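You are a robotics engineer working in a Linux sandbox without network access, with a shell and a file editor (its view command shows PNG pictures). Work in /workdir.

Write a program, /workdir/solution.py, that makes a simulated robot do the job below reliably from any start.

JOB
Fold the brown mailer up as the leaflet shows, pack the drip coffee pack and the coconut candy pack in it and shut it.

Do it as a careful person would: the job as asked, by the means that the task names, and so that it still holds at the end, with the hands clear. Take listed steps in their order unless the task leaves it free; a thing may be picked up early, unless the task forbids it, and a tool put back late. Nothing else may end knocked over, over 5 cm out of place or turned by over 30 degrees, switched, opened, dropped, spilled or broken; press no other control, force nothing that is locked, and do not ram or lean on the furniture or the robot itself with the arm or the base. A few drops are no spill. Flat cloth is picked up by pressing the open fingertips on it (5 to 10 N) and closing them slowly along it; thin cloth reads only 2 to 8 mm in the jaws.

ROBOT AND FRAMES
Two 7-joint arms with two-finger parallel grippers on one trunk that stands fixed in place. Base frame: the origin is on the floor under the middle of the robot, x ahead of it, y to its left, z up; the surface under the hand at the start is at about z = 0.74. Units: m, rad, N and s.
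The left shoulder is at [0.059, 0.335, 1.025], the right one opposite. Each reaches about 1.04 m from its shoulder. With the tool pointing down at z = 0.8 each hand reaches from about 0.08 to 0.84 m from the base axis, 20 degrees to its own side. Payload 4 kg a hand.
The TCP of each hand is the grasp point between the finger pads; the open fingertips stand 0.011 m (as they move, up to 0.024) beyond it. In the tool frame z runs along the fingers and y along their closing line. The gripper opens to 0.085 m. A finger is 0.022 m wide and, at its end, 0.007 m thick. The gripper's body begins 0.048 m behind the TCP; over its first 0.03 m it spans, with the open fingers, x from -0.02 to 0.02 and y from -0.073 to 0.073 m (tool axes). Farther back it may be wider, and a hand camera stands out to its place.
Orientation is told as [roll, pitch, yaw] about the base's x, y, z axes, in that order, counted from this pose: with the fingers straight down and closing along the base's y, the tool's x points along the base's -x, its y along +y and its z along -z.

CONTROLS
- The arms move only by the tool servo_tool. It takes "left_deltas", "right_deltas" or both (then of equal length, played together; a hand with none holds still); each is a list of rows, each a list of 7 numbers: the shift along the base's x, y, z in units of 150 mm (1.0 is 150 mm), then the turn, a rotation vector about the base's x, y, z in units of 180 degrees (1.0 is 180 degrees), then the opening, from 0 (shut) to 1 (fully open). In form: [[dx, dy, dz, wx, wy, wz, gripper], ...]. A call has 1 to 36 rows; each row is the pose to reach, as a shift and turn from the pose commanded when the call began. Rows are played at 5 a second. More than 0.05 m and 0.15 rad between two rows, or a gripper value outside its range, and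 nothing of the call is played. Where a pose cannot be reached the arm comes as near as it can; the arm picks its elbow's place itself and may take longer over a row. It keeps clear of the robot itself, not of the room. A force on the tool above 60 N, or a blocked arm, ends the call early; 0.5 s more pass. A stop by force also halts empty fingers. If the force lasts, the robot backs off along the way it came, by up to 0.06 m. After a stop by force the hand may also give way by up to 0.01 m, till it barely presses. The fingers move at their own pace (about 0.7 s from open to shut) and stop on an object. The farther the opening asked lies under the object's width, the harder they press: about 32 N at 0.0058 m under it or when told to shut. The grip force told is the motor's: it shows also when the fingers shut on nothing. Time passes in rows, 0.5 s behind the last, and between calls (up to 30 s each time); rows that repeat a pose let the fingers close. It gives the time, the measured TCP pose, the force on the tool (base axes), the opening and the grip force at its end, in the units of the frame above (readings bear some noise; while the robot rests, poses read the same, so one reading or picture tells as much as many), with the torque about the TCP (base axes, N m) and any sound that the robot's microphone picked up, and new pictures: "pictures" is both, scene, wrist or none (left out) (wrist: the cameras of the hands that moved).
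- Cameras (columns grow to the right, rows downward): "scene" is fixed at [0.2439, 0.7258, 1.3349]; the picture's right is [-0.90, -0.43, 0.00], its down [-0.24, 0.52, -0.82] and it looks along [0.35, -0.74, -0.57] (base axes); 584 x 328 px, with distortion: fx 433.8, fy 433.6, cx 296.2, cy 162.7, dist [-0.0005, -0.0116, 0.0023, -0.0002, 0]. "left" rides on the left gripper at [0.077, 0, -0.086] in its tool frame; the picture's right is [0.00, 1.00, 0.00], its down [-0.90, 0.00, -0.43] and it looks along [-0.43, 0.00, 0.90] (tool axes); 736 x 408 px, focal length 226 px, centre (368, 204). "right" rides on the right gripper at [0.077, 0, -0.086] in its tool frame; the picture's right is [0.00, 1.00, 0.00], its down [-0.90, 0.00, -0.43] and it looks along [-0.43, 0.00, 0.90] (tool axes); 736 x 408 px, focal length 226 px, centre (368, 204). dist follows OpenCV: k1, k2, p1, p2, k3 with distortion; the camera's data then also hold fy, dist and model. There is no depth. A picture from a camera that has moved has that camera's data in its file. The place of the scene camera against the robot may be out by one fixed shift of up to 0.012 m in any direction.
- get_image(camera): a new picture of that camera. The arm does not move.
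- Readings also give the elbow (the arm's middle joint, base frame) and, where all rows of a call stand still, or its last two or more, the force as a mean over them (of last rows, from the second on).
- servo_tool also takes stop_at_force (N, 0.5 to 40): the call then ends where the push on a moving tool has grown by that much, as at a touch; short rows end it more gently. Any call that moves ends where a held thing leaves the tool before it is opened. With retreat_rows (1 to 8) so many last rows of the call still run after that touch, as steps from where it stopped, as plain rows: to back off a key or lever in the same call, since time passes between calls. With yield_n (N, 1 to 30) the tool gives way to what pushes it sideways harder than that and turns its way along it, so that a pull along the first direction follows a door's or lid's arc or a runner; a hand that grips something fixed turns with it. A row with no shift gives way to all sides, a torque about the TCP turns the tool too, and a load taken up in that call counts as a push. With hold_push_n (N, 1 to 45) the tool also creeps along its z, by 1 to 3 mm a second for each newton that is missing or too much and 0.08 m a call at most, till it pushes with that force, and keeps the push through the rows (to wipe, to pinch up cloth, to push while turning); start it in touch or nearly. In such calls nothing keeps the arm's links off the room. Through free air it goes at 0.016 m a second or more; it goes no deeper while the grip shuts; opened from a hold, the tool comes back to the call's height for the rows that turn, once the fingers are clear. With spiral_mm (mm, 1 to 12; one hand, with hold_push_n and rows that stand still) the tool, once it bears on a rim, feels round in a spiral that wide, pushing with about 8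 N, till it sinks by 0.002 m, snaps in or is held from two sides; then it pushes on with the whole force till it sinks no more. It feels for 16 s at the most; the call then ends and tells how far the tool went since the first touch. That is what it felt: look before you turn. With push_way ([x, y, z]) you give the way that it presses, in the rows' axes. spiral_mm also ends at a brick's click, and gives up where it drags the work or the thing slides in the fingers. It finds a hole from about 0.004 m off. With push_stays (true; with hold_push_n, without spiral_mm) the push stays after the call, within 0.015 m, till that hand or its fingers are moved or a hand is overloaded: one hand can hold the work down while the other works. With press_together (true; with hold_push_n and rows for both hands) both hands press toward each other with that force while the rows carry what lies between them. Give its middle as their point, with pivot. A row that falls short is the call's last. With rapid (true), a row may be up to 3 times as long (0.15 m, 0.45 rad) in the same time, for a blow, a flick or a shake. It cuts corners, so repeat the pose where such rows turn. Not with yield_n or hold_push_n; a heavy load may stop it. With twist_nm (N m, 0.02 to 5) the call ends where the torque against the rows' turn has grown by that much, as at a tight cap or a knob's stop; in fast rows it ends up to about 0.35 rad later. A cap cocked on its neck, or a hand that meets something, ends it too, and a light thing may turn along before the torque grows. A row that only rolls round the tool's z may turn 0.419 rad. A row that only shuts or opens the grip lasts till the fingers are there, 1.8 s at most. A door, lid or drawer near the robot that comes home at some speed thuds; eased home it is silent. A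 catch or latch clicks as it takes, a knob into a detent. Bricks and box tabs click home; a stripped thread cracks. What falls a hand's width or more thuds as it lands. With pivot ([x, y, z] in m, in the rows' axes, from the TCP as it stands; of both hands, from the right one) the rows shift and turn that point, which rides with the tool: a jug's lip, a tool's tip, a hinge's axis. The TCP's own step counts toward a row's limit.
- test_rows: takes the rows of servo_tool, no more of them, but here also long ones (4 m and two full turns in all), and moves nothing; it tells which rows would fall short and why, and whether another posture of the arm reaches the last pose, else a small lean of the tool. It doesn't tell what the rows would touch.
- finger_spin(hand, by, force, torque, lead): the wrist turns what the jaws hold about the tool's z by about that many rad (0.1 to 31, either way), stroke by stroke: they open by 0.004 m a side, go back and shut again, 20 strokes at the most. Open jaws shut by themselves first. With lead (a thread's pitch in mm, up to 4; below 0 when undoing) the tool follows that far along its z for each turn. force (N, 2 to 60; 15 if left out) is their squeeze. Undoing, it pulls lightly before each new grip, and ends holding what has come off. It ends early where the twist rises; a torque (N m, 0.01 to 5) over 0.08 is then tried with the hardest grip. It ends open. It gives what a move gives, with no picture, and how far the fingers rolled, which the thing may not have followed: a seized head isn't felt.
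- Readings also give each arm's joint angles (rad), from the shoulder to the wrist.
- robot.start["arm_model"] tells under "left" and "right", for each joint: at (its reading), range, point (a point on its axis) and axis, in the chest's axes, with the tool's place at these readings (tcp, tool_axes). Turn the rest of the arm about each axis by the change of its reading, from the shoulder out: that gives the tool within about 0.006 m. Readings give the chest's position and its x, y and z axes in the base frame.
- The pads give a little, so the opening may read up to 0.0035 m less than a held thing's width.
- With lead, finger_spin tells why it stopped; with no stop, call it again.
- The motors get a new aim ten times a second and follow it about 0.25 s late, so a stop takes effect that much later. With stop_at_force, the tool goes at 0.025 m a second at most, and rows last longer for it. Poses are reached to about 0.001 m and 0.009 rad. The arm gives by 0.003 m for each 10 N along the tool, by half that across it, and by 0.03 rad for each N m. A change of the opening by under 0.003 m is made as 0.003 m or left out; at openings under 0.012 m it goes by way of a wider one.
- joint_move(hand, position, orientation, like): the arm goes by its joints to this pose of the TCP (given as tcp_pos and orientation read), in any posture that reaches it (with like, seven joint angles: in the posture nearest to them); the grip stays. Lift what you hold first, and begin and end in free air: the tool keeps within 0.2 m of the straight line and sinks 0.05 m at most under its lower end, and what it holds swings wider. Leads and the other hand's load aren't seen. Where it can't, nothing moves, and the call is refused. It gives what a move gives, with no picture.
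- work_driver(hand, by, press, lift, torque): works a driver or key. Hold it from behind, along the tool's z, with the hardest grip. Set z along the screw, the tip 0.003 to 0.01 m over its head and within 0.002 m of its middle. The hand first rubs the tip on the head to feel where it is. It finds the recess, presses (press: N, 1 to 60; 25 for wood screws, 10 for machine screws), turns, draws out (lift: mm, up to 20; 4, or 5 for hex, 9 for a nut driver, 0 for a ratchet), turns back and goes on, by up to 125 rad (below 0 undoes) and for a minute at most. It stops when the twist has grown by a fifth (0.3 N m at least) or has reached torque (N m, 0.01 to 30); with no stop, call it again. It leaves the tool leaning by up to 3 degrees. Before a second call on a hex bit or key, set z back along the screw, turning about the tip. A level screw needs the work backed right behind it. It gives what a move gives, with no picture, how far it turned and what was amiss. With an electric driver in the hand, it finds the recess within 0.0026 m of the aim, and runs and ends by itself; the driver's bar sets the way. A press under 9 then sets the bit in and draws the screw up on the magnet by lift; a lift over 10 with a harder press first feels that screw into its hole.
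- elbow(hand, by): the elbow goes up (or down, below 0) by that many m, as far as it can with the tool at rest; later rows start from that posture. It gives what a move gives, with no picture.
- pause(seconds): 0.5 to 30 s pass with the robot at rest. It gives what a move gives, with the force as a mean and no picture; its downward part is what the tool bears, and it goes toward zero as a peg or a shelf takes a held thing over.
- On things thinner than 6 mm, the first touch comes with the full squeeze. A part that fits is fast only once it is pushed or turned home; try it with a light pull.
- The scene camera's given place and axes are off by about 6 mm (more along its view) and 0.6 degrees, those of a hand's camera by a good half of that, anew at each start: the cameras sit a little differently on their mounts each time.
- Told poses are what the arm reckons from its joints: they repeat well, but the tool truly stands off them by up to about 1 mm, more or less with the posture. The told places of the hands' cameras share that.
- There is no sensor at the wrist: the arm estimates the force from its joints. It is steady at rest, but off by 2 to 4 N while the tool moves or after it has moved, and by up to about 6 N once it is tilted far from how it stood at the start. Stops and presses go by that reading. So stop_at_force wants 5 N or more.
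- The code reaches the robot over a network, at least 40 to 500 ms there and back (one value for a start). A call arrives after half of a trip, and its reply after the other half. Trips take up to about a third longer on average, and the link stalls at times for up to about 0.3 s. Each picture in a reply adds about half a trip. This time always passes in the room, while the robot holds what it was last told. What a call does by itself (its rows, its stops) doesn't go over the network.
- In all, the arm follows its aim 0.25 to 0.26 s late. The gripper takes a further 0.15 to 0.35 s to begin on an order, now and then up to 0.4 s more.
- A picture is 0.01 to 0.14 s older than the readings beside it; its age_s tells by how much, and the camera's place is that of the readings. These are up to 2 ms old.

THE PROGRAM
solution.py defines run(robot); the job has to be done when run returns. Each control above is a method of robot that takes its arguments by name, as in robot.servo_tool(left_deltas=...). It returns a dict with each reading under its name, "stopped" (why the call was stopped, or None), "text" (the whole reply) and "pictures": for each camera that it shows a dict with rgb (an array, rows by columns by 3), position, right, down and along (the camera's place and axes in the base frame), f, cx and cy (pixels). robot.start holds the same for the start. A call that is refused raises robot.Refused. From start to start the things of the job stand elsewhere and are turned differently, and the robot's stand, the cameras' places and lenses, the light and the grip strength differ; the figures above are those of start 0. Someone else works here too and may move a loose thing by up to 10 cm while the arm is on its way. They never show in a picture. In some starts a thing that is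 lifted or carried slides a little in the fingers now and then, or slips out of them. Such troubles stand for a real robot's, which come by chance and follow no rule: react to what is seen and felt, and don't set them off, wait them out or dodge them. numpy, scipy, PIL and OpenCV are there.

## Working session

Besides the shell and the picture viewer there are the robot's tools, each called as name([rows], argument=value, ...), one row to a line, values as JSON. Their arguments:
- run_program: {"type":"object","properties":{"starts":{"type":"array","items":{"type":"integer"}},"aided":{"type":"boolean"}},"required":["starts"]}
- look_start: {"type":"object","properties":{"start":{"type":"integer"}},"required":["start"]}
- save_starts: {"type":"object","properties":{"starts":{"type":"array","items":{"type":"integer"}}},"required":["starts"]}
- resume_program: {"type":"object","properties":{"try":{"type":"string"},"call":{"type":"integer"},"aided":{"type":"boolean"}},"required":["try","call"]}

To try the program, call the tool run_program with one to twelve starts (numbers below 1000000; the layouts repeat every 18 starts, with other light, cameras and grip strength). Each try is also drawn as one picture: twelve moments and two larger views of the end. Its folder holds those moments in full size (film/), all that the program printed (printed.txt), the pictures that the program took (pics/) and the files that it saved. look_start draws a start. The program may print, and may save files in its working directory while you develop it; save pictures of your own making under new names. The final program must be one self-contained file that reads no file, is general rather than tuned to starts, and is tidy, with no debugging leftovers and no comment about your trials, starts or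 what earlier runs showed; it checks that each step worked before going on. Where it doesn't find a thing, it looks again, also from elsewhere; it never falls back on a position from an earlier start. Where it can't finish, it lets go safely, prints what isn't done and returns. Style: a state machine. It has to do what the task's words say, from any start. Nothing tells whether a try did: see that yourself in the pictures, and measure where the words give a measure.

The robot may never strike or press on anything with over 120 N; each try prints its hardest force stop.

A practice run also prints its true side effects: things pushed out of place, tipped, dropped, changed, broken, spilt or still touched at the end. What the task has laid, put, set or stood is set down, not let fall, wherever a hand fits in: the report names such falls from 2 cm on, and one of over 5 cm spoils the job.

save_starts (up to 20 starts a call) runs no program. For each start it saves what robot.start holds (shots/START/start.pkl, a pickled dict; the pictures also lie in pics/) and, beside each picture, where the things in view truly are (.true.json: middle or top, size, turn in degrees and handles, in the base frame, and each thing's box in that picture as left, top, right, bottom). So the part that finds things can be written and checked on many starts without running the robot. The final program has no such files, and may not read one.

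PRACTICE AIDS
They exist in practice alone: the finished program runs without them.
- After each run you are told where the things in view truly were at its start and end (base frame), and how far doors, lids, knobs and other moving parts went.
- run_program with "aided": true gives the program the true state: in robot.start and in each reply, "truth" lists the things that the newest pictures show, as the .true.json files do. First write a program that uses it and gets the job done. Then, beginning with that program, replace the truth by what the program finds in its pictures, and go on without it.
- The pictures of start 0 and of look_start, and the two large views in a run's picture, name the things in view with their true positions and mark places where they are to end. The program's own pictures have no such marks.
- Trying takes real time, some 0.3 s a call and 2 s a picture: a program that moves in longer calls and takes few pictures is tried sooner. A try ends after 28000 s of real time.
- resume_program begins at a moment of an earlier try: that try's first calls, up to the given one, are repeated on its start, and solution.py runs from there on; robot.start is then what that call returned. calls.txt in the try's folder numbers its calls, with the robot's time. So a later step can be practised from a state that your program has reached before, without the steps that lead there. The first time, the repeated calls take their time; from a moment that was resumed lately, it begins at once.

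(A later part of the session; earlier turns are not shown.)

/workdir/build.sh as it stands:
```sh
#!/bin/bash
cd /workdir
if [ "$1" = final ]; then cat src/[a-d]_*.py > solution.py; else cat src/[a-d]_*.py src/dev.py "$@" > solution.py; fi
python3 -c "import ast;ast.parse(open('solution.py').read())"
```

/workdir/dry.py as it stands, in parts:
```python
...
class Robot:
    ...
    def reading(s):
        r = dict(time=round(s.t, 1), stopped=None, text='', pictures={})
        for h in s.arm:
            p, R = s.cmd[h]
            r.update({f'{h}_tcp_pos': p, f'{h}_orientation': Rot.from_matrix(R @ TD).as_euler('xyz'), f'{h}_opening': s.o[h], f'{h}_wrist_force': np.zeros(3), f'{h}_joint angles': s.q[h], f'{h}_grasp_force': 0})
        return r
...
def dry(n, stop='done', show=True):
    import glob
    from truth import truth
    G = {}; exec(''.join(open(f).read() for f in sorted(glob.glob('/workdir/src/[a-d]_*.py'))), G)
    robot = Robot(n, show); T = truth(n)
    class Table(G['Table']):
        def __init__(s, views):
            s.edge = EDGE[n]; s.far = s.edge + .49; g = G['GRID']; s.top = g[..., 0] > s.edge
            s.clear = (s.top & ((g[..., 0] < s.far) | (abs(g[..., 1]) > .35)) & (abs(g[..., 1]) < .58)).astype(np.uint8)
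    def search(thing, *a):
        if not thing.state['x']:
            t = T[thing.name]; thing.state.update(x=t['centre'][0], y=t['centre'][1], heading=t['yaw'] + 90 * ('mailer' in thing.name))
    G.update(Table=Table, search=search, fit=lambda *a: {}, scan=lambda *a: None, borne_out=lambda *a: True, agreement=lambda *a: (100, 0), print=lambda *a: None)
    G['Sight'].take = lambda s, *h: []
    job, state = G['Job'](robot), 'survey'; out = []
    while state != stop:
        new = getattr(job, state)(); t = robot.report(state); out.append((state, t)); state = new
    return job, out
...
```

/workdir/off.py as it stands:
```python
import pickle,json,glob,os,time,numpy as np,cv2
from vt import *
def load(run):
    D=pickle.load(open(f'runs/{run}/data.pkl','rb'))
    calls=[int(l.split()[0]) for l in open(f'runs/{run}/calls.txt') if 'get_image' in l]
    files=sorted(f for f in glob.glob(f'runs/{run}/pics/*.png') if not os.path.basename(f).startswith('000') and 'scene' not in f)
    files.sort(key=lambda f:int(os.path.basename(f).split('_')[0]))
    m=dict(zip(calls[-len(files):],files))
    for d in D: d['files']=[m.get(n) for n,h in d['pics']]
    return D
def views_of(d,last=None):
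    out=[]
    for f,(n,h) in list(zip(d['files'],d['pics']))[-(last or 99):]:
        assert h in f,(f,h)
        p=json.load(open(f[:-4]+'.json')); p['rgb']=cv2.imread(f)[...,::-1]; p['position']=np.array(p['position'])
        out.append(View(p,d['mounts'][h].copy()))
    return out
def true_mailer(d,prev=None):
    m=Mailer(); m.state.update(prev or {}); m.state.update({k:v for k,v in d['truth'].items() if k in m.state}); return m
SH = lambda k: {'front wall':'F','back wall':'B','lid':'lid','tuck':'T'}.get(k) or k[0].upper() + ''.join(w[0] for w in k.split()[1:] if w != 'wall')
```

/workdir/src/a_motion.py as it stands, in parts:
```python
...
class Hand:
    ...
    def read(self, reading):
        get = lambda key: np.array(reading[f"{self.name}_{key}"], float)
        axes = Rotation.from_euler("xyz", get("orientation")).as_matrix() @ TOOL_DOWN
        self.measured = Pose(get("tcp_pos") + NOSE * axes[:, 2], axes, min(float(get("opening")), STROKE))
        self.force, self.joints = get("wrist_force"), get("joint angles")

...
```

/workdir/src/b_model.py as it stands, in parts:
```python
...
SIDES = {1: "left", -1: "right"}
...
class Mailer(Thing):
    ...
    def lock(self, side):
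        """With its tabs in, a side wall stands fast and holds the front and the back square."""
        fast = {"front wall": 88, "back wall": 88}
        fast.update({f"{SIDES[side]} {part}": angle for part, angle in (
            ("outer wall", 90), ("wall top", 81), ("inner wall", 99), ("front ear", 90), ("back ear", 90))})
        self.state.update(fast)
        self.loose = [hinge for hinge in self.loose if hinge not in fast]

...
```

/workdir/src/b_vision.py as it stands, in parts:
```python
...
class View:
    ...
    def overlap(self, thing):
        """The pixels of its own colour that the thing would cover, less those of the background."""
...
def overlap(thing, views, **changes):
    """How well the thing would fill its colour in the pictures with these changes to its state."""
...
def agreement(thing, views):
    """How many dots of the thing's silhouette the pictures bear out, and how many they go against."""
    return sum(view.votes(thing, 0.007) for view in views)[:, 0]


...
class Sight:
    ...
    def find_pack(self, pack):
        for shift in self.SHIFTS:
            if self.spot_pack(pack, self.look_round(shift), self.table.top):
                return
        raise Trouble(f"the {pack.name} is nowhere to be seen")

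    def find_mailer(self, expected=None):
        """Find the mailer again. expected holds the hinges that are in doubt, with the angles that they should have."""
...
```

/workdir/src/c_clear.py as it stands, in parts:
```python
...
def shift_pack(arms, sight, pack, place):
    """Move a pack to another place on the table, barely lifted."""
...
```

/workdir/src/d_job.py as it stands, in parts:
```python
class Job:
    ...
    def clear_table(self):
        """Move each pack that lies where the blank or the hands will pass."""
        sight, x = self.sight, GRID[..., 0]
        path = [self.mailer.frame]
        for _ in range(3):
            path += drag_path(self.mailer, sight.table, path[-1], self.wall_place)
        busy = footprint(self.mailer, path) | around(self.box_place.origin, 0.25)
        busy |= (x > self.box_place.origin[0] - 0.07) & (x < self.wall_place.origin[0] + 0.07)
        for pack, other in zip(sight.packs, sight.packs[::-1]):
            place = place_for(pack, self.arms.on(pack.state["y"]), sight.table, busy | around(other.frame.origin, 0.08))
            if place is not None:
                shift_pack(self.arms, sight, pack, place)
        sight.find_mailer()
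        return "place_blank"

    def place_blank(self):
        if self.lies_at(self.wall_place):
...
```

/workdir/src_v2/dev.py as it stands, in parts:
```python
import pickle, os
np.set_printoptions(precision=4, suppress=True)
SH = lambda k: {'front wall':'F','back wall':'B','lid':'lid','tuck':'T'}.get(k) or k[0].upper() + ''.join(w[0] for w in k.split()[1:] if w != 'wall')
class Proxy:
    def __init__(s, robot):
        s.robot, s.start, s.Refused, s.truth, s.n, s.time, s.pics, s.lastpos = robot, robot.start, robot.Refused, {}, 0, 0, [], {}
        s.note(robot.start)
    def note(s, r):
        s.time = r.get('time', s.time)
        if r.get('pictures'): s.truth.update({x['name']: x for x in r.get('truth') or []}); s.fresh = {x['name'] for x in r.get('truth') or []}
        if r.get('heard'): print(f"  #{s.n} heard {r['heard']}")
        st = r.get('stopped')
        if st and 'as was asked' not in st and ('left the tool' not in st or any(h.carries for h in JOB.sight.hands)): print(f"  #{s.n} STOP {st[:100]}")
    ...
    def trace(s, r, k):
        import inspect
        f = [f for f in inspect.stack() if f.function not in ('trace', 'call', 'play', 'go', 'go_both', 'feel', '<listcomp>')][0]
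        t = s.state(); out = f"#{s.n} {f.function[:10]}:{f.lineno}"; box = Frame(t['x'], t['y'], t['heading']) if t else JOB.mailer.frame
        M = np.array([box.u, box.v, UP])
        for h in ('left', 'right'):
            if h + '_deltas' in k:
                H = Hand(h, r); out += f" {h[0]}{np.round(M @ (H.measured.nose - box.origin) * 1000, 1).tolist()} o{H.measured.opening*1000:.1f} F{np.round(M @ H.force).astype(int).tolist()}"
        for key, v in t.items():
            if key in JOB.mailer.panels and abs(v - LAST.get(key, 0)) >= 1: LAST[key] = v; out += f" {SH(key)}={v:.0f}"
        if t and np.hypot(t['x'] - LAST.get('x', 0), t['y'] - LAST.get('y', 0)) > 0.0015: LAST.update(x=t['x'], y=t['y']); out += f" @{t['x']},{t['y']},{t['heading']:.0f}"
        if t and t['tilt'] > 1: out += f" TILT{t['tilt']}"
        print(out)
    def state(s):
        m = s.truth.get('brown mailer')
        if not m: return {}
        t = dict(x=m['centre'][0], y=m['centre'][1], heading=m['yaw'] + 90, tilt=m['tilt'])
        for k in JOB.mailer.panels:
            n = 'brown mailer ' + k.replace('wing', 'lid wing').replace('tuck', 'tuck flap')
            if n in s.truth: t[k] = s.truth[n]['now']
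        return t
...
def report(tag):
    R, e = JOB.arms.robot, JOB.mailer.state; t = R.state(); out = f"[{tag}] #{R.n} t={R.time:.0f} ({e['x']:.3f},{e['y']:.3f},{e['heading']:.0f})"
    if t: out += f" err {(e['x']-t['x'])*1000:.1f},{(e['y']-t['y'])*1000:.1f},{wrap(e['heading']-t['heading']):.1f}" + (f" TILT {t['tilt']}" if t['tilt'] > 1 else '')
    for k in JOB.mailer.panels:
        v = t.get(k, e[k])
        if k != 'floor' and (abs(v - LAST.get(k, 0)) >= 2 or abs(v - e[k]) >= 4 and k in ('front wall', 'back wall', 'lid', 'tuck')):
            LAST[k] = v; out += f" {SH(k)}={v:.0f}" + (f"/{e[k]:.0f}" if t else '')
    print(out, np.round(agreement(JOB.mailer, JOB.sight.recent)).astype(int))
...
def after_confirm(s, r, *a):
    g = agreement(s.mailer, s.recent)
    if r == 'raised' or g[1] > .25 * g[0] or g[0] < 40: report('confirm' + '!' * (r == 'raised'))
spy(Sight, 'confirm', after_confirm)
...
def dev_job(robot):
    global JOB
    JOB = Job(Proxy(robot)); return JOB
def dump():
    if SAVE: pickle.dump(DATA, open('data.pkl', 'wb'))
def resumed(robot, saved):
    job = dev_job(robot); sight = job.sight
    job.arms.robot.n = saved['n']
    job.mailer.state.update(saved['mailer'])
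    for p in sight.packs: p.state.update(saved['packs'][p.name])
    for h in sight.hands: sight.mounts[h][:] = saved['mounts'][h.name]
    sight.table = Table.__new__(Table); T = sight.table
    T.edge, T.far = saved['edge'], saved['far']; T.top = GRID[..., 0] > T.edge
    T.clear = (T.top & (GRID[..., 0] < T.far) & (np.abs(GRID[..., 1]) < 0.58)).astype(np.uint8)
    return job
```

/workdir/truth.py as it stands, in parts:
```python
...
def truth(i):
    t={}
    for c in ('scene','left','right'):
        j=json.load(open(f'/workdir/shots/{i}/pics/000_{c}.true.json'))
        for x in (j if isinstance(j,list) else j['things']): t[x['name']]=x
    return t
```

```bash
cd /workdir && cat > ed.py <<'E'
def edit(path, *pairs):
    s=open(path).read()
    for a,b in pairs:
        assert s.count(a)==1,(path,a,s.count(a))
        s=s.replace(a,b)
    open(path,'w').write(s)
def between(path,a,b):
    s=open(path).read(); i=s.index(a); return s[i:s.index(b,i)] if b else s[i:]
E
python3 - <<'E'
from ed import *
edit('src/d_job.py',
('''                shift_pack(self.arms, sight, pack, place)
        sight.find_mailer()
        return "place_blank"
''','''                shift_pack(self.arms, sight, pack, place)
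                sight.find_pack(pack)
                return "clear_table"
        return "place_blank"
'''),('"""Move each pack that lies','"""Move a pack that lies'))
edit('dry.py',
("fit=lambda *a: {}, scan=lambda *a: None,","fit=lambda *a: {}, scan=lambda *a: None, unmoved=lambda *a: True,"),
("stopped=None, text=''","stopped=None, heard='click', text=''"),
("        new = getattr(job, state)();","        if state in job.STEPS: job.step = state\n        new = getattr(job, state)();"))
edit('src/dev.py',
("np.set_printoptions(precision=4, suppress=True)\n","""np.set_printoptions(precision=4, suppress=True)
def print(*a):
    with open('log.txt', 'a') as f: f.write(' '.join(map(str, a)) + '\\n')
"""),
("""        if r.get('pictures'): s.truth.update""","""        for x in (r.get('truth') or []) if r.get('pictures') else []:
            o = s.truth.get(x['name'])
            if o and x['name'].endswith('pack') and np.hypot(*np.subtract(x['centre'], o['centre'])[:2]) > 0.004: print(f"  #{s.n} true {x['name'][:4]} {o['centre']} -> {x['centre']} yaw {o['yaw']:.0f}->{x['yaw']:.0f} tilt {x['tilt']}")
        if r.get('pictures'): s.truth.update"""),
("f.function not in ('trace', 'call',","f.function not in ('trace', 'call', 'act',"),
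("""    g = agreement(s.mailer, s.recent)
    if r == 'raised' or g[1] > .25 * g[0] or g[0] < 40: report('confirm' + '!' * (r == 'raised'))""","""    m = s.mailer; here = overlap(m, s.recent)
    g = min(here - overlap(m, s.recent, **{k: m.state[k] + w * d}) for k, d in (('x', .02), ('y', .02), ('heading', 10)) for w in (1, -1))
    if r == 'raised' or g < 1000: report(f'confirm {g:.0f}' + '!' * (r == 'raised'))"""),
("""    out = f"[{tag}] #""","""    out = f"[{tag}] #""") if 0 else ("out = f\"[{tag}] #{R.n}","out = f\"[{JOB.step} {tag}] #{R.n}"),
("""    job.mailer.state.update(saved['mailer'])
""","""    job.mailer.state.update(saved['mailer'])
    for side, name in SIDES.items():
        if job.shape[name + ' outer wall'] > 80: job.mailer.lock(side)
"""))
E
cat > t1.py <<'E'
def run(robot):
    job = dev_job(robot)
    try: job.run()
    except Exception:
        import traceback; print(traceback.format_exc())
    finally: dump()
E
python3 dry.py 11; ./build.sh t1.py
```

```text
survey         t=    9 err=0 margin=0.50(r6) j6=1.25 gap=299 low=322 stand=361
clear_table    t=   40 err=0 margin=0.50(r6) j6=0.98 gap=299 low=99 stand=311
clear_table    t=   73 err=0 margin=0.50(r6) j6=1.02 gap=299 low=100 stand=301
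clear_table    t=   73 err=0 margin=9.00 j6=9.00 gap=9000 low=9000 stand=9000
place_blank    t=   91 err=0 margin=0.55(l6) j6=0.65 gap=165 low=96 stand=281
place_blank    t=  107 err=0 margin=0.54(l6) j6=0.82 gap=168 low=96 stand=313
place_blank    t=  107 err=0 margin=9.00 j6=9.00 gap=9000 low=9000 stand=9000
back_wall      t=  199 err=0 margin=0.61(l6) j6=0.44 gap=38 low=12 stand=301
back_wall      t=  199 err=0 margin=9.00 j6=9.00 gap=9000 low=9000 stand=9000
front_wall     t=  268 err=0 margin=0.29(l6) j6=0.66 gap=13 low=10 stand=155
front_wall     t=  268 err=0 margin=9.00 j6=9.00 gap=9000 low=9000 stand=9000
ears           t=  268 err=0 margin=9.00 j6=9.00 gap=9000 low=9000 stand=9000
place_box      t=  292 err=0 margin=0.67(l6) j6=0.91 gap=91 low=129 stand=307
ears           t=  343 err=0 margin=0.57(r6) j6=0.48 gap=70 low=44 stand=249
ears           t=  395 err=0 margin=0.53(l6) j6=0.52 gap=71 low=44 stand=249
ears           t=  395 err=0 margin=9.00 j6=9.00 gap=9000 low=9000 stand=9000
sides          t=  471 err=0 margin=0.72(l6) j6=0.53 gap=33 low=24 stand=182
sides          t=  538 err=0 margin=0.59(l4) j6=0.38 gap=33 low=24 stand=193
sides          t=  538 err=0 margin=9.00 j6=9.00 gap=9000 low=9000 stand=9000
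pack           t=  569 err=0 margin=0.55(l6) j6=0.75 gap=126 low=105 stand=299
pack           t=  602 err=0 margin=0.49(r6) j6=0.76 gap=126 low=105 stand=279
pack           t=  602 err=0 margin=9.00 j6=9.00 gap=9000 low=9000 stand=9000
flaps          t=  664 err=0 margin=0.24(l4) j6=0.15 gap=31 low=88 stand=150
flaps          t=  710 err=0 margin=0.24(r4) j6=0.11 gap=31 low=88 stand=140
flaps          t=  710 err=0 margin=9.00 j6=9.00 gap=9000 low=9000 stand=9000
shut           t=  796 err=0 margin=0.44(r7) j6=0.66 gap=70 low=61 stand=201
shut           t=  796 err=0 margin=9.00 j6=9.00 gap=9000 low=9000 stand=9000
```

run_program(starts=[11,1,2,3], aided=true)

```text
start 11: the program ran to its end; ended at 973 s after 339 calls; force stops 0; side effects: none; picture: runs/042_start11/film.png
truly, at the start (base frame, m): brown mailer middle [0.631, -0.049, 0.741], turned 29.0 degrees; drip coffee pack middle [0.672, 0.296, 0.749], turned -8.0 degrees; brown mailer inside top [0.629, -0.045, 0.743], turned 29.0 degrees; coconut candy pack middle [0.665, -0.368, 0.749], turned 74.0 degrees; brown mailer tuck flap middle [0.499, 0.19, 0.741], turned to -0.0 degrees (shut 90.0, open 0.0); brown mailer lid middle [0.541, 0.113, 0.741], turned to -0.0 degrees (shut 90.0, open 0.0); brown mailer left front ear middle [0.568, -0.188, 0.741], turned to -0.0 degrees (shut 90.0, open 0.0); brown mailer right lid wing middle [0.637, 0.167, 0.741], turned to 0.0 degrees (shut 90.0, open 0.0); brown mailer left lid wing middle [0.444, 0.06, 0.741], turned to 0.0 degrees (shut 90.0, open 0.0); brown mailer back wall middle [0.586, 0.033, 0.741], turned to -0.0 degrees (shut 90.0, open 0.0); brown mailer left inner wall middle [0.456, -0.145, 0.741], turned to 0.0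 degrees (shut 90.0, open 0.0); brown mailer left wall top middle [0.486, -0.128, 0.741], turned to 0.0 degrees (shut 90.0, open 0.0); brown mailer left outer wall middle [0.517, -0.112, 0.741], turned to 0.0 degrees (shut 90.0, open 0.0); brown mailer right back ear middle [0.693, 0.091, 0.741], turned to 0.0 degrees (shut 90.0, open 0.0); brown mailer front wall middle [0.676, -0.13, 0.741], turned to 0.0 degrees (shut 90.0, open 0.0); brown mailer left back ear middle [0.479, -0.028, 0.741], turned to 0.0 degrees (shut 90.0, open 0.0)
truly, at the end (base frame, m): brown mailer left wall top middle [0.525, -0.096, 0.805], turned to 81.6 degrees (shut 90.0, open 0.0); brown mailer right wall top middle [0.522, 0.095, 0.805], turned to 80.7 degrees (shut 90.0, open 0.0); brown mailer left outer wall middle [0.525, -0.099, 0.773], turned to 89.6 degrees (shut 90.0, open 0.0); brown mailer left lid wing middle [0.524, -0.083, 0.779], turned to 102.0 degrees (shut 90.0, open 0.0); brown mailer left inner wall middle [0.525, -0.092, 0.774], turned to 97.7 degrees (shut 90.0, open 0.0); brown mailer right outer wall middle [0.522, 0.098, 0.773], turned to 89.6 degrees (shut 90.0, open 0.0); brown mailer right lid wing middle [0.522, 0.081, 0.779], turned to 102.9 degrees (shut 90.0, open 0.0); brown mailer right inner wall middle [0.522, 0.091, 0.775], turned to 98.5 degrees (shut 90.0, open 0.0); brown mailer lid middle [0.523, -0.001, 0.802], turned to 91.3 degrees (shut 90.0, open 0.0); brown mailer back wall middle [0.462, -0.002, 0.773], turned to 91.0 degrees (shut 90.0, open 0.0); brown mailer front wall middle [0.585, 0.0, 0.773], turned to 89.4 degrees (shut 90.0, open 0.0)
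truly, parts that move: brown mailer tuck flap turns from 90 (shut) to 0 (open) degrees: -0 at the start, -1.3 to 119.6 on the way, 88.3 at the end; brown mailer lid turns from 90 (shut) to 0 (open) degrees: -0 at the start, -30.8 to 91.3 on the way, 91.3 at the end; brown mailer left front ear turns from 90 (shut) to 0 (open) degrees: -0 at the start, -47.1 to 149.6 on the way, 89.5 at the end; brown mailer right lid wing turns from 90 (shut) to 0 (open) degrees: 0 at the start, 0 to 172 on the way, 102.9 at the end; brown mailer left lid wing turns from 90 (shut) to 0 (open) degrees: 0 at the start, 0 to 172 on the way, 102 at the end; brown mailer back wall turns from 90 (shut) to 0 (open) degrees: -0 at the start, -0 to 156.6 on the way, 91 at the end; brown mailer left inner wall turns from 90 (shut) to 0 (open) degrees: 0 at the start, 0 to 99.2 on the way, 97.7 at the end; brown mailer left wall top turns from 90 (shut) to 0 (open) degrees: 0 at the start, 0 to 98.5 on the way, 81.6 at the end

start 1: the program ran to its end; ended at 813 s after 321 calls; force stops 0; side effects: none; picture: runs/042_start1/film.png
truly, at the start (base frame, m): brown mailer middle [0.516, 0.038, 0.741], turned -83.0 degrees; drip coffee pack middle [0.702, 0.345, 0.749], turned -43.0 degrees; brown mailer inside top [0.52, 0.039, 0.743], turned -83.0 degrees; coconut candy pack middle [0.653, -0.215, 0.749], turned -97.0 degrees; brown mailer left inner wall middle [0.492, 0.236, 0.741], turned to 0.0 degrees (shut 90.0, open 0.0); brown mailer left wall top middle [0.496, 0.202, 0.741], turned to 0.0 degrees (shut 90.0, open 0.0); brown mailer left outer wall middle [0.5, 0.167, 0.741], turned to 0.0 degrees (shut 90.0, open 0.0); brown mailer left front ear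 middle [0.41, 0.149, 0.741], turned to -0.0 degrees (shut 90.0, open 0.0); brown mailer left back ear middle [0.592, 0.171, 0.741], turned to 0.0 degrees (shut 90.0, open 0.0); brown mailer left lid wing middle [0.687, 0.17, 0.741], turned to 0.0 degrees (shut 90.0, open 0.0); brown mailer front wall middle [0.424, 0.027, 0.741], turned to 0.0 degrees (shut 90.0, open 0.0); brown mailer back wall middle [0.609, 0.05, 0.741], turned to -0.0 degrees (shut 90.0, open 0.0); brown mailer lid middle [0.699, 0.061, 0.741], turned to -0.0 degrees (shut 90.0, open 0.0); brown mailer right outer wall middle [0.532, -0.091, 0.741], turned to 0.0 degrees (shut 90.0, open 0.0); brown mailer right front ear middle [0.44, -0.094, 0.741], turned to -0.0 degrees (shut 90.0, open 0.0); brown mailer right back ear middle [0.622, -0.072, 0.741], turned to 0.0 degrees (shut 90.0, open 0.0)
truly, at the end (base frame, m): brown mailer left wall top middle [0.511, -0.093, 0.805], turned to 80.8 degrees (shut 90.0, open 0.0); brown mailer right wall top middle [0.506, 0.097, 0.805], turned to 81.0 degrees (shut 90.0, open 0.0); brown mailer left outer wall middle [0.511, -0.096, 0.773], turned to 89.6 degrees (shut 90.0, open 0.0); brown mailer right outer wall middle [0.506, 0.101, 0.773], turned to 89.6 degrees (shut 90.0, open 0.0); brown mailer right lid wing middle [0.506, 0.084, 0.779], turned to 101.8 degrees (shut 90.0, open 0.0); brown mailer left inner wall middle [0.511, -0.089, 0.775], turned to 98.5 degrees (shut 90.0, open 0.0); brown mailer right inner wall middle [0.506, 0.094, 0.775], turned to 98.3 degrees (shut 90.0, open 0.0); brown mailer lid middle [0.508, 0.002, 0.802], turned to 91.0 degrees (shut 90.0, open 0.0); brown mailer back wall middle [0.448, 0.001, 0.773],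 turned to 91.2 degrees (shut 90.0, open 0.0); brown mailer front wall middle [0.57, 0.004, 0.773], turned to 89.2 degrees (shut 90.0, open 0.0)
truly, parts that move: brown mailer left inner wall turns from 90 (shut) to 0 (open) degrees: 0 at the start, 0 to 109.5 on the way, 98.5 at the end; brown mailer left wall top turns from 90 (shut) to 0 (open) degrees: 0 at the start, 0 to 98.2 on the way, 80.8 at the end; brown mailer left outer wall turns from 90 (shut) to 0 (open) degrees: 0 at the start, 0 to 90.4 on the way, 89.6 at the end; brown mailer left front ear turns from 90 (shut) to 0 (open) degrees: -0 at the start, -52.1 to 150 on the way, 89.5 at the end; brown mailer left back ear turns from 90 (shut) to 0 (open) degrees: 0 at the start, -61.6 to 151.2 on the way, 89.6 at the end; brown mailer left lid wing turns from 90 (shut) to 0 (open) degrees: 0 at the start, 0 to 172 on the way, 101.8 at the end; brown mailer front wall turns from 90 (shut) to 0 (open) degrees: 0 at the start, 0 to 152.9 on the way, 89.2 at the end; brown mailer back wall turns from 90 (shut) to 0 (open) degrees: -0 at the start, -0 to 155.8 on the way, 91.2 at the end

start 2: the program ran to its end; ended at 655 s after 263 calls; force stops 0; side effects: none; picture: runs/042_start2/film.png
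truly, at the start (base frame, m): brown mailer middle [0.596, 0.067, 0.741], turned -117.0 degrees; drip coffee pack middle [0.669, 0.404, 0.749], turned 27.0 degrees; brown mailer inside top [0.599, 0.065, 0.743], turned -117.0 degrees; coconut candy pack middle [0.694, -0.306, 0.749], turned -105.0 degrees; brown mailer left front ear middle [0.57, 0.217, 0.741], turned to -0.0 degrees (shut 90.0, open 0.0); brown mailer left wall top middle [0.671, 0.213, 0.741], turned to 0.0 degrees (shut 90.0, open 0.0); brown mailer left inner wall middle [0.687, 0.244, 0.741], turned to 0.0 degrees (shut 90.0, open 0.0); brown mailer left outer wall middle [0.655, 0.182, 0.741], turned to 0.0 degrees (shut 90.0, open 0.0); brown mailer front wall middle [0.513, 0.109, 0.741], turned to 0.0 degrees (shut 90.0, open 0.0); brown mailer left back ear middle [0.733, 0.133, 0.741], turned to 0.0 degrees (shut 90.0, open 0.0); brown mailer right inner wall middle [0.504, -0.11, 0.741], turned to 0.0 degrees (shut 90.0, open 0.0); brown mailer right wall top middle [0.52, -0.08, 0.741], turned to 0.0 degrees (shut 90.0, open 0.0); brown mailer right outer wall middle [0.536, -0.049, 0.741], turned to 0.0 degrees (shut 90.0, open 0.0); brown mailer right front ear middle [0.458, 0.0, 0.741], turned to -0.0 degrees (shut 90.0, open 0.0); brown mailer back wall middle [0.678, 0.024, 0.741], turned to -0.0 degrees (shut 90.0, open 0.0); brown mailer right back ear middle [0.621, -0.084, 0.741], turned to 0.0 degrees (shut 90.0, open 0.0)
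truly, at the end (base frame, m): brown mailer middle [0.53, 0.185, 0.741], turned 87.0 degrees; drip coffee pack middle [0.73, 0.314, 0.749], turned 23.0 degrees; brown mailer inside top [0.526, 0.186, 0.743], turned 87.0 degrees; coconut candy pack middle [0.694, -0.306, 0.749], turned -105.0 degrees; brown mailer tuck flap middle [0.431, 0.191, 0.948], turned to -0.8 degrees (shut 90.0, open 0.0); brown mailer left wall top middle [0.525, 0.09, 0.805], turned to 80.5 degrees (shut 90.0, open 0.0); brown mailer left lid wing middle [0.447, 0.079, 0.864], turned to 0.1 degrees (shut 90.0, open 0.0); brown mailer lid middle [0.453, 0.189, 0.863], turned to -13.4 degrees (shut 90.0, open 0.0); brown mailer right lid wing middle [0.459, 0.3, 0.864], turned to 0.1 degrees (shut 90.0, open 0.0); brown mailer front wall middle [0.592, 0.182, 0.773], turned to 89.1 degrees (shut 90.0, open 0.0); brown mailer left inner wall middle [0.526, 0.094, 0.775], turned to 98.8 degrees (shut 90.0, open 0.0); brown mailer left outer wall middle [0.525, 0.087, 0.773], turned to 89.6 degrees (shut 90.0, open 0.0); brown mailer right wall top middle [0.535, 0.281, 0.805], turned to 80.7 degrees (shut 90.0, open 0.0); brown mailer back wall middle [0.468, 0.189, 0.773], turned to 89.2 degrees (shut 90.0, open 0.0); brown mailer right front ear middle [0.569, 0.279, 0.772], turned to 89.5 degrees (shut 90.0, open 0.0); brown mailer right inner wall middle [0.535, 0.277, 0.775], turned to 98.5 degrees (shut 90.0, open 0.0)
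truly, parts that move: brown mailer left front ear turns from 90 (shut) to 0 (open) degrees: -0 at the start, -51.9 to 151.9 on the way, 89.5 at the end; brown mailer left wall top turns from 90 (shut) to 0 (open) degrees: 0 at the start, 0 to 98 on the way, 80.5 at the end; brown mailer left inner wall turns from 90 (shut) to 0 (open) degrees: 0 at the start, 0 to 109.7 on the way, 98.8 at the end; brown mailer left outer wall turns from 90 (shut) to 0 (open) degrees: 0 at the start, 0 to 90.4 on the way, 89.6 at the end; brown mailer front wall turns from 90 (shut) to 0 (open) degrees: 0 at the start, 0 to 152.9 on the way, 89.1 at the end; brown mailer left back ear turns from 90 (shut) to 0 (open) degrees: 0 at the start, -62.4 to 149.8 on the way, 89.5 at the end; brown mailer right inner wall turns from 90 (shut) to 0 (open) degrees: 0 at the start, 0 to 109.8 on the way, 98.5 at the end; brown mailer right wall top turns from 90 (shut) to 0 (open) degrees: 0 at the start, -0.1 to 98.6 on the way, 80.7 at the end

start 3: the program ran to its end; ended at 793 s after 326 calls; force stops 0; side effects: none; picture: runs/042_start3/film.png
truly, at the start (base frame, m): brown mailer middle [0.506, 0.004, 0.741], turned -97.0 degrees; drip coffee pack middle [0.737, 0.351, 0.749], turned -45.0 degrees; brown mailer inside top [0.51, 0.004, 0.743], turned -97.0 degrees; coconut candy pack middle [0.695, -0.24, 0.749], turned -68.0 degrees; brown mailer right wall top middle [0.486, -0.16, 0.741], turned to 0.0 degrees (shut 90.0, open 0.0); brown mailer right outer wall middle [0.49, -0.125, 0.741], turned to 0.0 degrees (shut 90.0, open 0.0); brown mailer right inner wall middle [0.482, -0.194, 0.741], turned to 0.0 degrees (shut 90.0, open 0.0); brown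 mailer right back ear middle [0.582, -0.129, 0.741], turned to 0.0 degrees (shut 90.0, open 0.0); brown mailer right front ear middle [0.4, -0.106, 0.741], turned to -0.0 degrees (shut 90.0, open 0.0); brown mailer right lid wing middle [0.677, -0.128, 0.741], turned to 0.0 degrees (shut 90.0, open 0.0); brown mailer back wall middle [0.599, -0.007, 0.741], turned to -0.0 degrees (shut 90.0, open 0.0); brown mailer front wall middle [0.414, 0.015, 0.741], turned to 0.0 degrees (shut 90.0, open 0.0); brown mailer lid middle [0.689, -0.019, 0.741], turned to -0.0 degrees (shut 90.0, open 0.0); brown mailer left inner wall middle [0.531, 0.202, 0.741], turned to 0.0 degrees (shut 90.0, open 0.0); brown mailer left wall top middle [0.526, 0.168, 0.741], turned to 0.0 degrees (shut 90.0, open 0.0); brown mailer left front ear middle [0.43, 0.137, 0.741], turned to -0.0 degrees (shut 90.0, open 0.0)
truly, at the end (base frame, m): brown mailer left wall top middle [0.506, -0.095, 0.805], turned to 80.9 degrees (shut 90.0, open 0.0); brown mailer right wall top middle [0.511, 0.095, 0.805], turned to 81.0 degrees (shut 90.0, open 0.0); brown mailer left outer wall middle [0.506, -0.099, 0.773], turned to 89.6 degrees (shut 90.0, open 0.0); brown mailer left lid wing middle [0.506, -0.082, 0.779], turned to 101.6 degrees (shut 90.0, open 0.0); brown mailer left inner wall middle [0.507, -0.091, 0.775], turned to 98.4 degrees (shut 90.0, open 0.0); brown mailer right outer wall middle [0.511, 0.098, 0.773], turned to 89.6 degrees (shut 90.0, open 0.0); brown mailer right inner wall middle [0.511, 0.091, 0.775], turned to 98.3 degrees (shut 90.0, open 0.0); brown mailer lid middle [0.508, 0.0, 0.802], turned to 91.5 degrees (shut 90.0, open 0.0); brown mailer front wall middle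 [0.57, -0.001, 0.773], turned to 89.7 degrees (shut 90.0, open 0.0); brown mailer back wall middle [0.447, 0.001, 0.773], turned to 90.7 degrees (shut 90.0, open 0.0)
truly, parts that move: brown mailer right wall top turns from 90 (shut) to 0 (open) degrees: 0 at the start, 0 to 98.4 on the way, 81 at the end; brown mailer right outer wall turns from 90 (shut) to 0 (open) degrees: 0 at the start, 0 to 90.4 on the way, 89.6 at the end; brown mailer right inner wall turns from 90 (shut) to 0 (open) degrees: 0 at the start, 0 to 109.5 on the way, 98.3 at the end; brown mailer right back ear turns from 90 (shut) to 0 (open) degrees: 0 at the start, -56.3 to 149.2 on the way, 89.6 at the end; brown mailer right front ear turns from 90 (shut) to 0 (open) degrees: -0 at the start, -53.3 to 150.8 on the way, 89.6 at the end; brown mailer right lid wing turns from 90 (shut) to 0 (open) degrees: 0 at the start, 0 to 172 on the way, 101.7 at the end; brown mailer back wall turns from 90 (shut) to 0 (open) degrees: -0 at the start, -0 to 154.1 on the way, 90.7 at the end; brown mailer front wall turns from 90 (shut) to 0 (open) degrees: 0 at the start, 0 to 153.3 on the way, 89.7 at the end
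```

```bash
cd /workdir; for d in runs/042_*; do echo "== $d"; grep -v -E "^   (drip|coco)|edge" $d/log.txt | cut -c1-170; done
```

```text
== runs/042_start1
[survey survey] #9 t=15 (0.515,0.038,7) err -0.7,0.3,0.0 [548   4]
  #20 true coco [0.653, -0.215, 0.749] -> [0.698, -0.257, 0.749] yaw -97->-98 tilt 0
[place_blank look] #36 t=73 (0.532,0.010,58) err -0.5,-0.4,0.1 [605   1]
[place_blank look] #48 t=90 (0.554,0.002,88) err -0.4,-0.3,-0.4 [597   2]
[back_wall look] #81 t=183 (0.553,-0.000,87) err -0.9,0.5,0.2 F=26/19 B=91/92 lid=-14/-14 Lbe=-34/-36 Rbe=-34/-35 [494   7]
[front_wall look] #98 t=255 (0.547,-0.001,88) err -0.7,0.1,-0.5 F=91/87 Lfe=-28/-27 Rfe=-28/-28 [543   4]
[ears look] #108 t=280 (0.500,0.002,180) err -0.0,-0.1,-0.0 B=89/82 [562  40]
[ears look] #128 t=334 (0.500,0.003,180) err -0.1,-0.2,0.1 F=90/84 B=81/83 Lfe=87/87 Lbe=88/87 [518  37]
[ears look] #148 t=388 (0.500,0.002,180) err -1.1,-0.0,0.1 F=86/84 Rfe=87/87 Rbe=87/87 [518  36]
  #182 heard click, click
[sides look] #188 t=470 (0.500,0.003,180) err 0.3,-1.3,0.3 F=92/89 B=88/88 Lo=90/88 Lt=81/75 Li=99/100 Lfe=90/82 [528  20]
  #216 heard click, click
[sides look] #222 t=539 (0.500,0.002,181) err -0.7,-0.2,0.6 Ro=90/87 Rt=81/74 Ri=98/100 Rbe=90/81 [589  39]
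  #229 true drip [0.702, 0.345, 0.749] -> [0.527, 0.212, 0.775] yaw -43->90 tilt 0
  #236 true drip [0.527, 0.212, 0.775] -> [0.503, 0.005, 0.752] yaw 90->91 tilt 0
[pack look] #237 t=575 (0.503,0.003,181) err 0.5,-0.3,-0.1 Rfe=90/90 [551  40]
  #244 true coco [0.698, -0.257, 0.749] -> [0.537, -0.206, 0.775] yaw -98->91 tilt 0
  #251 true coco [0.537, -0.206, 0.775] -> [0.504, 0.004, 0.771] yaw 91->91 tilt 0
[pack look+] #255 t=610 (0.504,0.003,181) err 1.3,-0.4,-0.1 F=89/88 [641  15]
[flaps look] #277 t=674 (0.506,0.003,182) err -1.0,0.8,0.7 lid=-16/-13 T=61/62 Rw=102/99 [592  13]
[flaps look+] #298 t=724 (0.509,0.002,182) err 0.4,0.3,-0.3 Lw=102/107 [699   4]
[shut look] #321 t=813 (0.510,0.002,182) err 0.6,-0.2,-0.3 lid=-15/92 T=61/88 [579   0]
The mailer is folded, packed and shut.
== runs/042_start11
[survey survey] #8 t=12 (0.630,-0.048,119) err -1.2,0.8,0.3 [598   3]
  #19 true drip [0.672, 0.296, 0.749] -> [0.706, 0.343, 0.749] yaw -8->-7 tilt 0
  #34 true coco [0.665, -0.368, 0.749] -> [0.686, -0.367, 0.749] yaw 74->74 tilt 0
[place_blank look] #50 t=114 (0.586,-0.017,99) err -0.5,-0.0,0.5 [591   3]
[place_blank look] #62 t=134 (0.559,-0.002,91) err -0.9,-0.4,0.7 [598   5]
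[back_wall look] #94 t=240 (0.560,-0.003,90) err -0.8,0.1,0.4 F=27/26 B=92/91 lid=-14/-12 Lbe=-36/-37 Rbe=-36/-37 [473   6]
[front_wall look] #111 t=318 (0.556,-0.003,91) err -1.5,-0.6,-0.1 F=90/89 B=89/88 Lfe=-25/-24 Rfe=-25/-25 [551   2]
[ears look] #121 t=346 (0.517,0.001,180) err -0.7,0.6,0.5 [542  29]
[ears look] #141 t=408 (0.517,0.002,181) err -1.1,-0.1,0.5 F=90/83 Lfe=88/87 Lbe=88/86 [546  26]
[ears look] #161 t=469 (0.517,0.001,180) err -1.1,0.3,0.5 F=85/82 B=84/83 Rfe=87/88 Rbe=87/87 [548  28]
  #193 heard click, click
[sides look] #203 t=570 (0.518,0.001,181) err -0.1,-0.7,-0.2 F=91/89 B=90/90 Lo=90/88 Lt=82/75 Li=98/100 [545  22]
  #231 heard click, click
[sides look] #237 t=652 (0.518,0.000,181) err -1.1,-0.5,-0.1 Ro=90/87 Rt=81/74 Ri=99/100 Rbe=90/81 [579  30]
  #244 true drip [0.706, 0.343, 0.749] -> [0.545, 0.212, 0.777] yaw -7->90 tilt 0
  #251 true drip [0.545, 0.212, 0.777] -> [0.519, 0.002, 0.752] yaw 90->91 tilt 0
[pack look] #252 t=690 (0.518,0.001,181) err -0.8,-0.0,0.1 Rfe=90/90 [579  31]
  #259 true coco [0.686, -0.367, 0.749] -> [0.552, -0.209, 0.774] yaw 74->-89 tilt 0
  #266 true coco [0.552, -0.209, 0.774] -> [0.518, 0.0, 0.771] yaw -89->-89 tilt 0
[pack look+] #270 t=733 (0.519,0.001,181) err 0.0,-0.4,-0.1 F=89/88 [636  11]
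[flaps look] #292 t=811 (0.521,0.001,182) err -1.5,1.1,0.6 T=61/79 Rw=103/100 [595  16]
[flaps look++] #316 t=874 (0.522,0.001,181) err -1.7,-0.2,0.3 T=61/68 Lw=102/103 [659  10]
[shut confirm 697] #318 t=882 (0.522,0.001,181) err -1.7,-0.2,0.3 T=61/68 [311   8]
[shut look] #339 t=972 (0.524,-0.001,181) err 0.8,0.2,0.0 lid=-15/93 T=61/88 [605   0]
The mailer is folded, packed and shut.
== runs/042_start2
[survey survey] #8 t=10 (0.596,0.067,333) err 0.2,0.0,-0.3 [575   2]
  #19 true drip [0.669, 0.404, 0.749] -> [0.705, 0.402, 0.749] yaw 27->27 tilt 0
[place_blank look] #35 t=68 (0.526,0.039,382) err 0.5,0.8,0.1 [597   2]
[place_blank look] #47 t=88 (0.541,0.006,434) err 0.0,0.6,-0.2 [599   1]
[place_blank look] #59 t=105 (0.552,0.002,449) err 0.2,0.3,-0.3 [591   3]
[back_wall look] #91 t=208 (0.552,0.000,448) err 0.0,0.2,0.3 F=27/27 B=91/90 lid=-14/-12 Lbe=-35/-36 Rbe=-35/-37 [475   8]
[front_wall look] #108 t=282 (0.546,0.000,449) err 0.9,0.4,-0.3 F=91/90 B=89/87 Lfe=-28/-27 Rfe=-28/-29 [539   6]
[ears look] #118 t=310 (0.513,-0.001,180) err 0.7,0.6,0.2 B=89/81 Rbe=-32/-32 [572  26]
[ears look] #138 t=367 (0.513,-0.001,180) err 0.8,-0.0,0.3 F=90/84 B=80/81 Lfe=89/87 Lbe=88/86 [532  24]
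[ears look] #158 t=426 (0.513,-0.002,180) err 0.9,0.2,0.2 F=86/83 Rfe=88/88 Rbe=87/87 [542  21]
  #192 heard click, click
[sides look] #198 t=514 (0.513,-0.002,180) err 0.7,-0.7,0.2 F=92/90 B=90/89 Lo=90/87 Lt=80/75 Li=99/100 Lbe=90/80 [517  23]
  #226 heard click, click
[sides look] #232 t=590 (0.513,-0.002,180) err 0.6,-0.2,0.4 Ro=90/87 Rt=81/75 Ri=99/100 Rbe=90/80 [607  26]
  #239 true drip [0.705, 0.402, 0.749] -> [0.73, 0.314, 0.749] yaw 27->23 tilt 0
  #245 heard thud
[pack look+] #250 t=626 (0.532,0.185,177) err 1.7,0.4,0.0 F=89/88 [419  36]
packing: right hand out of reach, approached as far as the arm can
packing: right hand out of reach, approached as far as the arm can
packing: right hand out of reach, approached as far as the arm can
packing: right hand out of reach, approached as far as the arm can
packing: right hand out of reach, approached as far as the arm can
packing: right hand out of reach, approached as far as the arm can
[pack look] #259 t=644 (0.531,0.186,177) err 0.9,0.6,0.3 [575  14]
packing: right hand out of reach, approached as far as the arm can
packing: right hand out of reach, approached as far as the arm can
packing: right hand out of reach, approached as far as the arm can
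Not done: packing, the lid's flaps, shutting the lid
The hands may not be clear: right hand out of reach, approached as far as the arm can
== runs/042_start3
[survey survey] #8 t=9 (0.506,0.005,353) err 0.4,0.6,-0.3 [613   4]
  #19 true coco [0.695, -0.24, 0.749] -> [0.71, -0.251, 0.749] yaw -68->-69 tilt 0
[place_blank look] #35 t=60 (0.519,0.007,405) err -0.8,1.2,0.1 [602   2]
[place_blank look] #47 t=77 (0.554,0.001,448) err -0.9,1.0,-0.2 [603   2]
[back_wall look] #80 t=172 (0.553,-0.003,447) err 0.0,1.7,-0.6 F=26/27 B=90/89 lid=-13/-12 Lbe=-31/-32 Rbe=-31/-32 [475   4]
[front_wall look] #97 t=243 (0.548,-0.002,448) err -0.1,1.6,-0.1 F=92/90 B=88/87 Lfe=-29/-26 Rfe=-29/-29 [550   3]
[ears look] #107 t=267 (0.502,-0.001,180) err 0.2,0.4,-0.5 [563  42]
[ears look] #127 t=319 (0.502,-0.000,179) err -0.1,0.7,-0.6 F=90/84 Lfe=89/87 Lbe=86/87 [543  35]
[ears look] #147 t=371 (0.502,-0.001,179) err 0.2,1.4,-0.5 F=86/84 B=84/81 Rfe=87/87 Rbe=86/87 [531  32]
  #183 heard click, click
[sides look] #189 t=453 (0.501,-0.001,180) err -0.8,0.0,-0.5 F=92/89 B=88/88 Lo=90/88 Lt=81/74 Li=98/100 Lbe=90/78 [555  38]
  #218 heard click, click
[sides look] #224 t=524 (0.502,-0.001,180) err -0.2,0.2,-0.5 Ro=90/87 Rt=81/74 Ri=98/100 Rbe=90/81 [578  37]
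  #231 true drip [0.737, 0.351, 0.749] -> [0.532, 0.21, 0.777] yaw -45->90 tilt 0
  #238 true drip [0.532, 0.21, 0.777] -> [0.5, 0.001, 0.752] yaw 90->89 tilt 0
[pack look] #239 t=559 (0.502,-0.001,179) err 0.8,0.4,-0.7 Rfe=90/90 [528  34]
  #246 true coco [0.71, -0.251, 0.749] -> [0.53, -0.21, 0.777] yaw -69->-90 tilt 0
  #253 true coco [0.53, -0.21, 0.777] -> [0.503, 0.001, 0.771] yaw -90->-91 tilt 0
[pack look+] #257 t=588 (0.503,0.000,179) err 1.6,1.1,-0.5 F=89/88 [637  15]
  #278 true drip [0.5, 0.001, 0.752] -> [0.505, 0.002, 0.752] yaw 89->89 tilt 0
  #278 true coco [0.503, 0.001, 0.771] -> [0.507, 0.002, 0.771] yaw -91->-91 tilt 0
[flaps look+] #282 t=654 (0.507,0.001,179) err 1.1,0.6,0.1 T=61/61 Rw=102/106 [689   3]
[flaps look+] #303 t=704 (0.510,0.001,178) err 1.1,1.5,-0.7 Lw=102/103 [719   7]
[shut look] #326 t=793 (0.510,0.001,178) err 0.8,0.9,-0.7 lid=-14/93 T=61/88 [574   1]
The mailer is folded, packed and shut.
```

```bash
cd /workdir && sed -n '/#232/,/#259/p' runs/042_start2/log.txt | cut -c1-150; sed -n 232,252p runs/042_start2/calls.txt | tr '\n' ';'; python3 - <<'E'
from off import *
D=load('042_start2'); rows=[]
for d in D:
    if 233<=d['n']<=246:
        print(d['kind'],d['n'],d['pics'],{k[:4]:(np.round(list(v[0].values()),3),v[1]['centre']) for k,v in d['packs'].items()})
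        rows+= [cv2.imread(f) for f in d['files'][-2:]]
rows=rows[:6]+[rows[0]*0]*(6-len(rows[:6]))
cv2.imwrite('v/m.png',cv2.resize(np.vstack([np.hstack(rows[i:i+2]) for i in (0,2,4)]),None,fx=.75,fy=.75,interpolation=cv2.INTER_AREA))
E
```

```text
[sides look] #232 t=590 (0.513,-0.002,180) err 0.6,-0.2,0.4 Ro=90/87 Rt=81/75 Ri=99/100 Rbe=90/80 [607  26]
   drip (0.705,0.402,27) err [-0.  0.] 0 [104  10] 
  #239 true drip [0.705, 0.402, 0.749] -> [0.73, 0.314, 0.749] yaw 27->23 tilt 0
  #245 heard thud
[pack look+] #250 t=626 (0.532,0.185,177) err 1.7,0.4,0.0 F=89/88 [419  36]
packing: right hand out of reach, approached as far as the arm can
packing: right hand out of reach, approached as far as the arm can
packing: right hand out of reach, approached as far as the arm can
packing: right hand out of reach, approached as far as the arm can
packing: right hand out of reach, approached as far as the arm can
packing: right hand out of reach, approached as far as the arm can
[pack look] #259 t=644 (0.531,0.186,177) err 0.9,0.6,0.3 [575  14]
232 590.4 s get_image;233 595.3 s servo_tool;234 595.5 s get_image;235 596.8 s servo_tool;236 599.2 s servo_tool;237 601.1 s servo_tool;238 605.6 s servo_tool;239 605.8 s get_image;240 609.1 s servo_tool;241 612.2 s servo_tool;242 616.3 s servo_tool;243 619.2 s servo_tool;244 622.1 s servo_tool;245 623.8 s servo_tool;246 624.0 s get_image;247 624.4 s get_image;248 626.0 s servo_tool;249 626.3 s get_image;250 626.6 s get_image;251 630.1 s servo_tool;252 632.3 s servo_tool;spot_pack 234 [(234, 'left')] {'drip': (array([ 0.705,  0.402, 27.357]), [0.705, 0.402, 0.749]), 'coco': (array([ 0.693, -0.303, 74.197]), [0.694, -0.306, 0.749])}
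confirm 239 [(239, 'right')] {'drip': (array([ 0.705,  0.402, 27.357]), [0.73, 0.314, 0.749]), 'coco': (array([ 0.693, -0.303, 74.197]), [0.694, -0.306, 0.749])}
```

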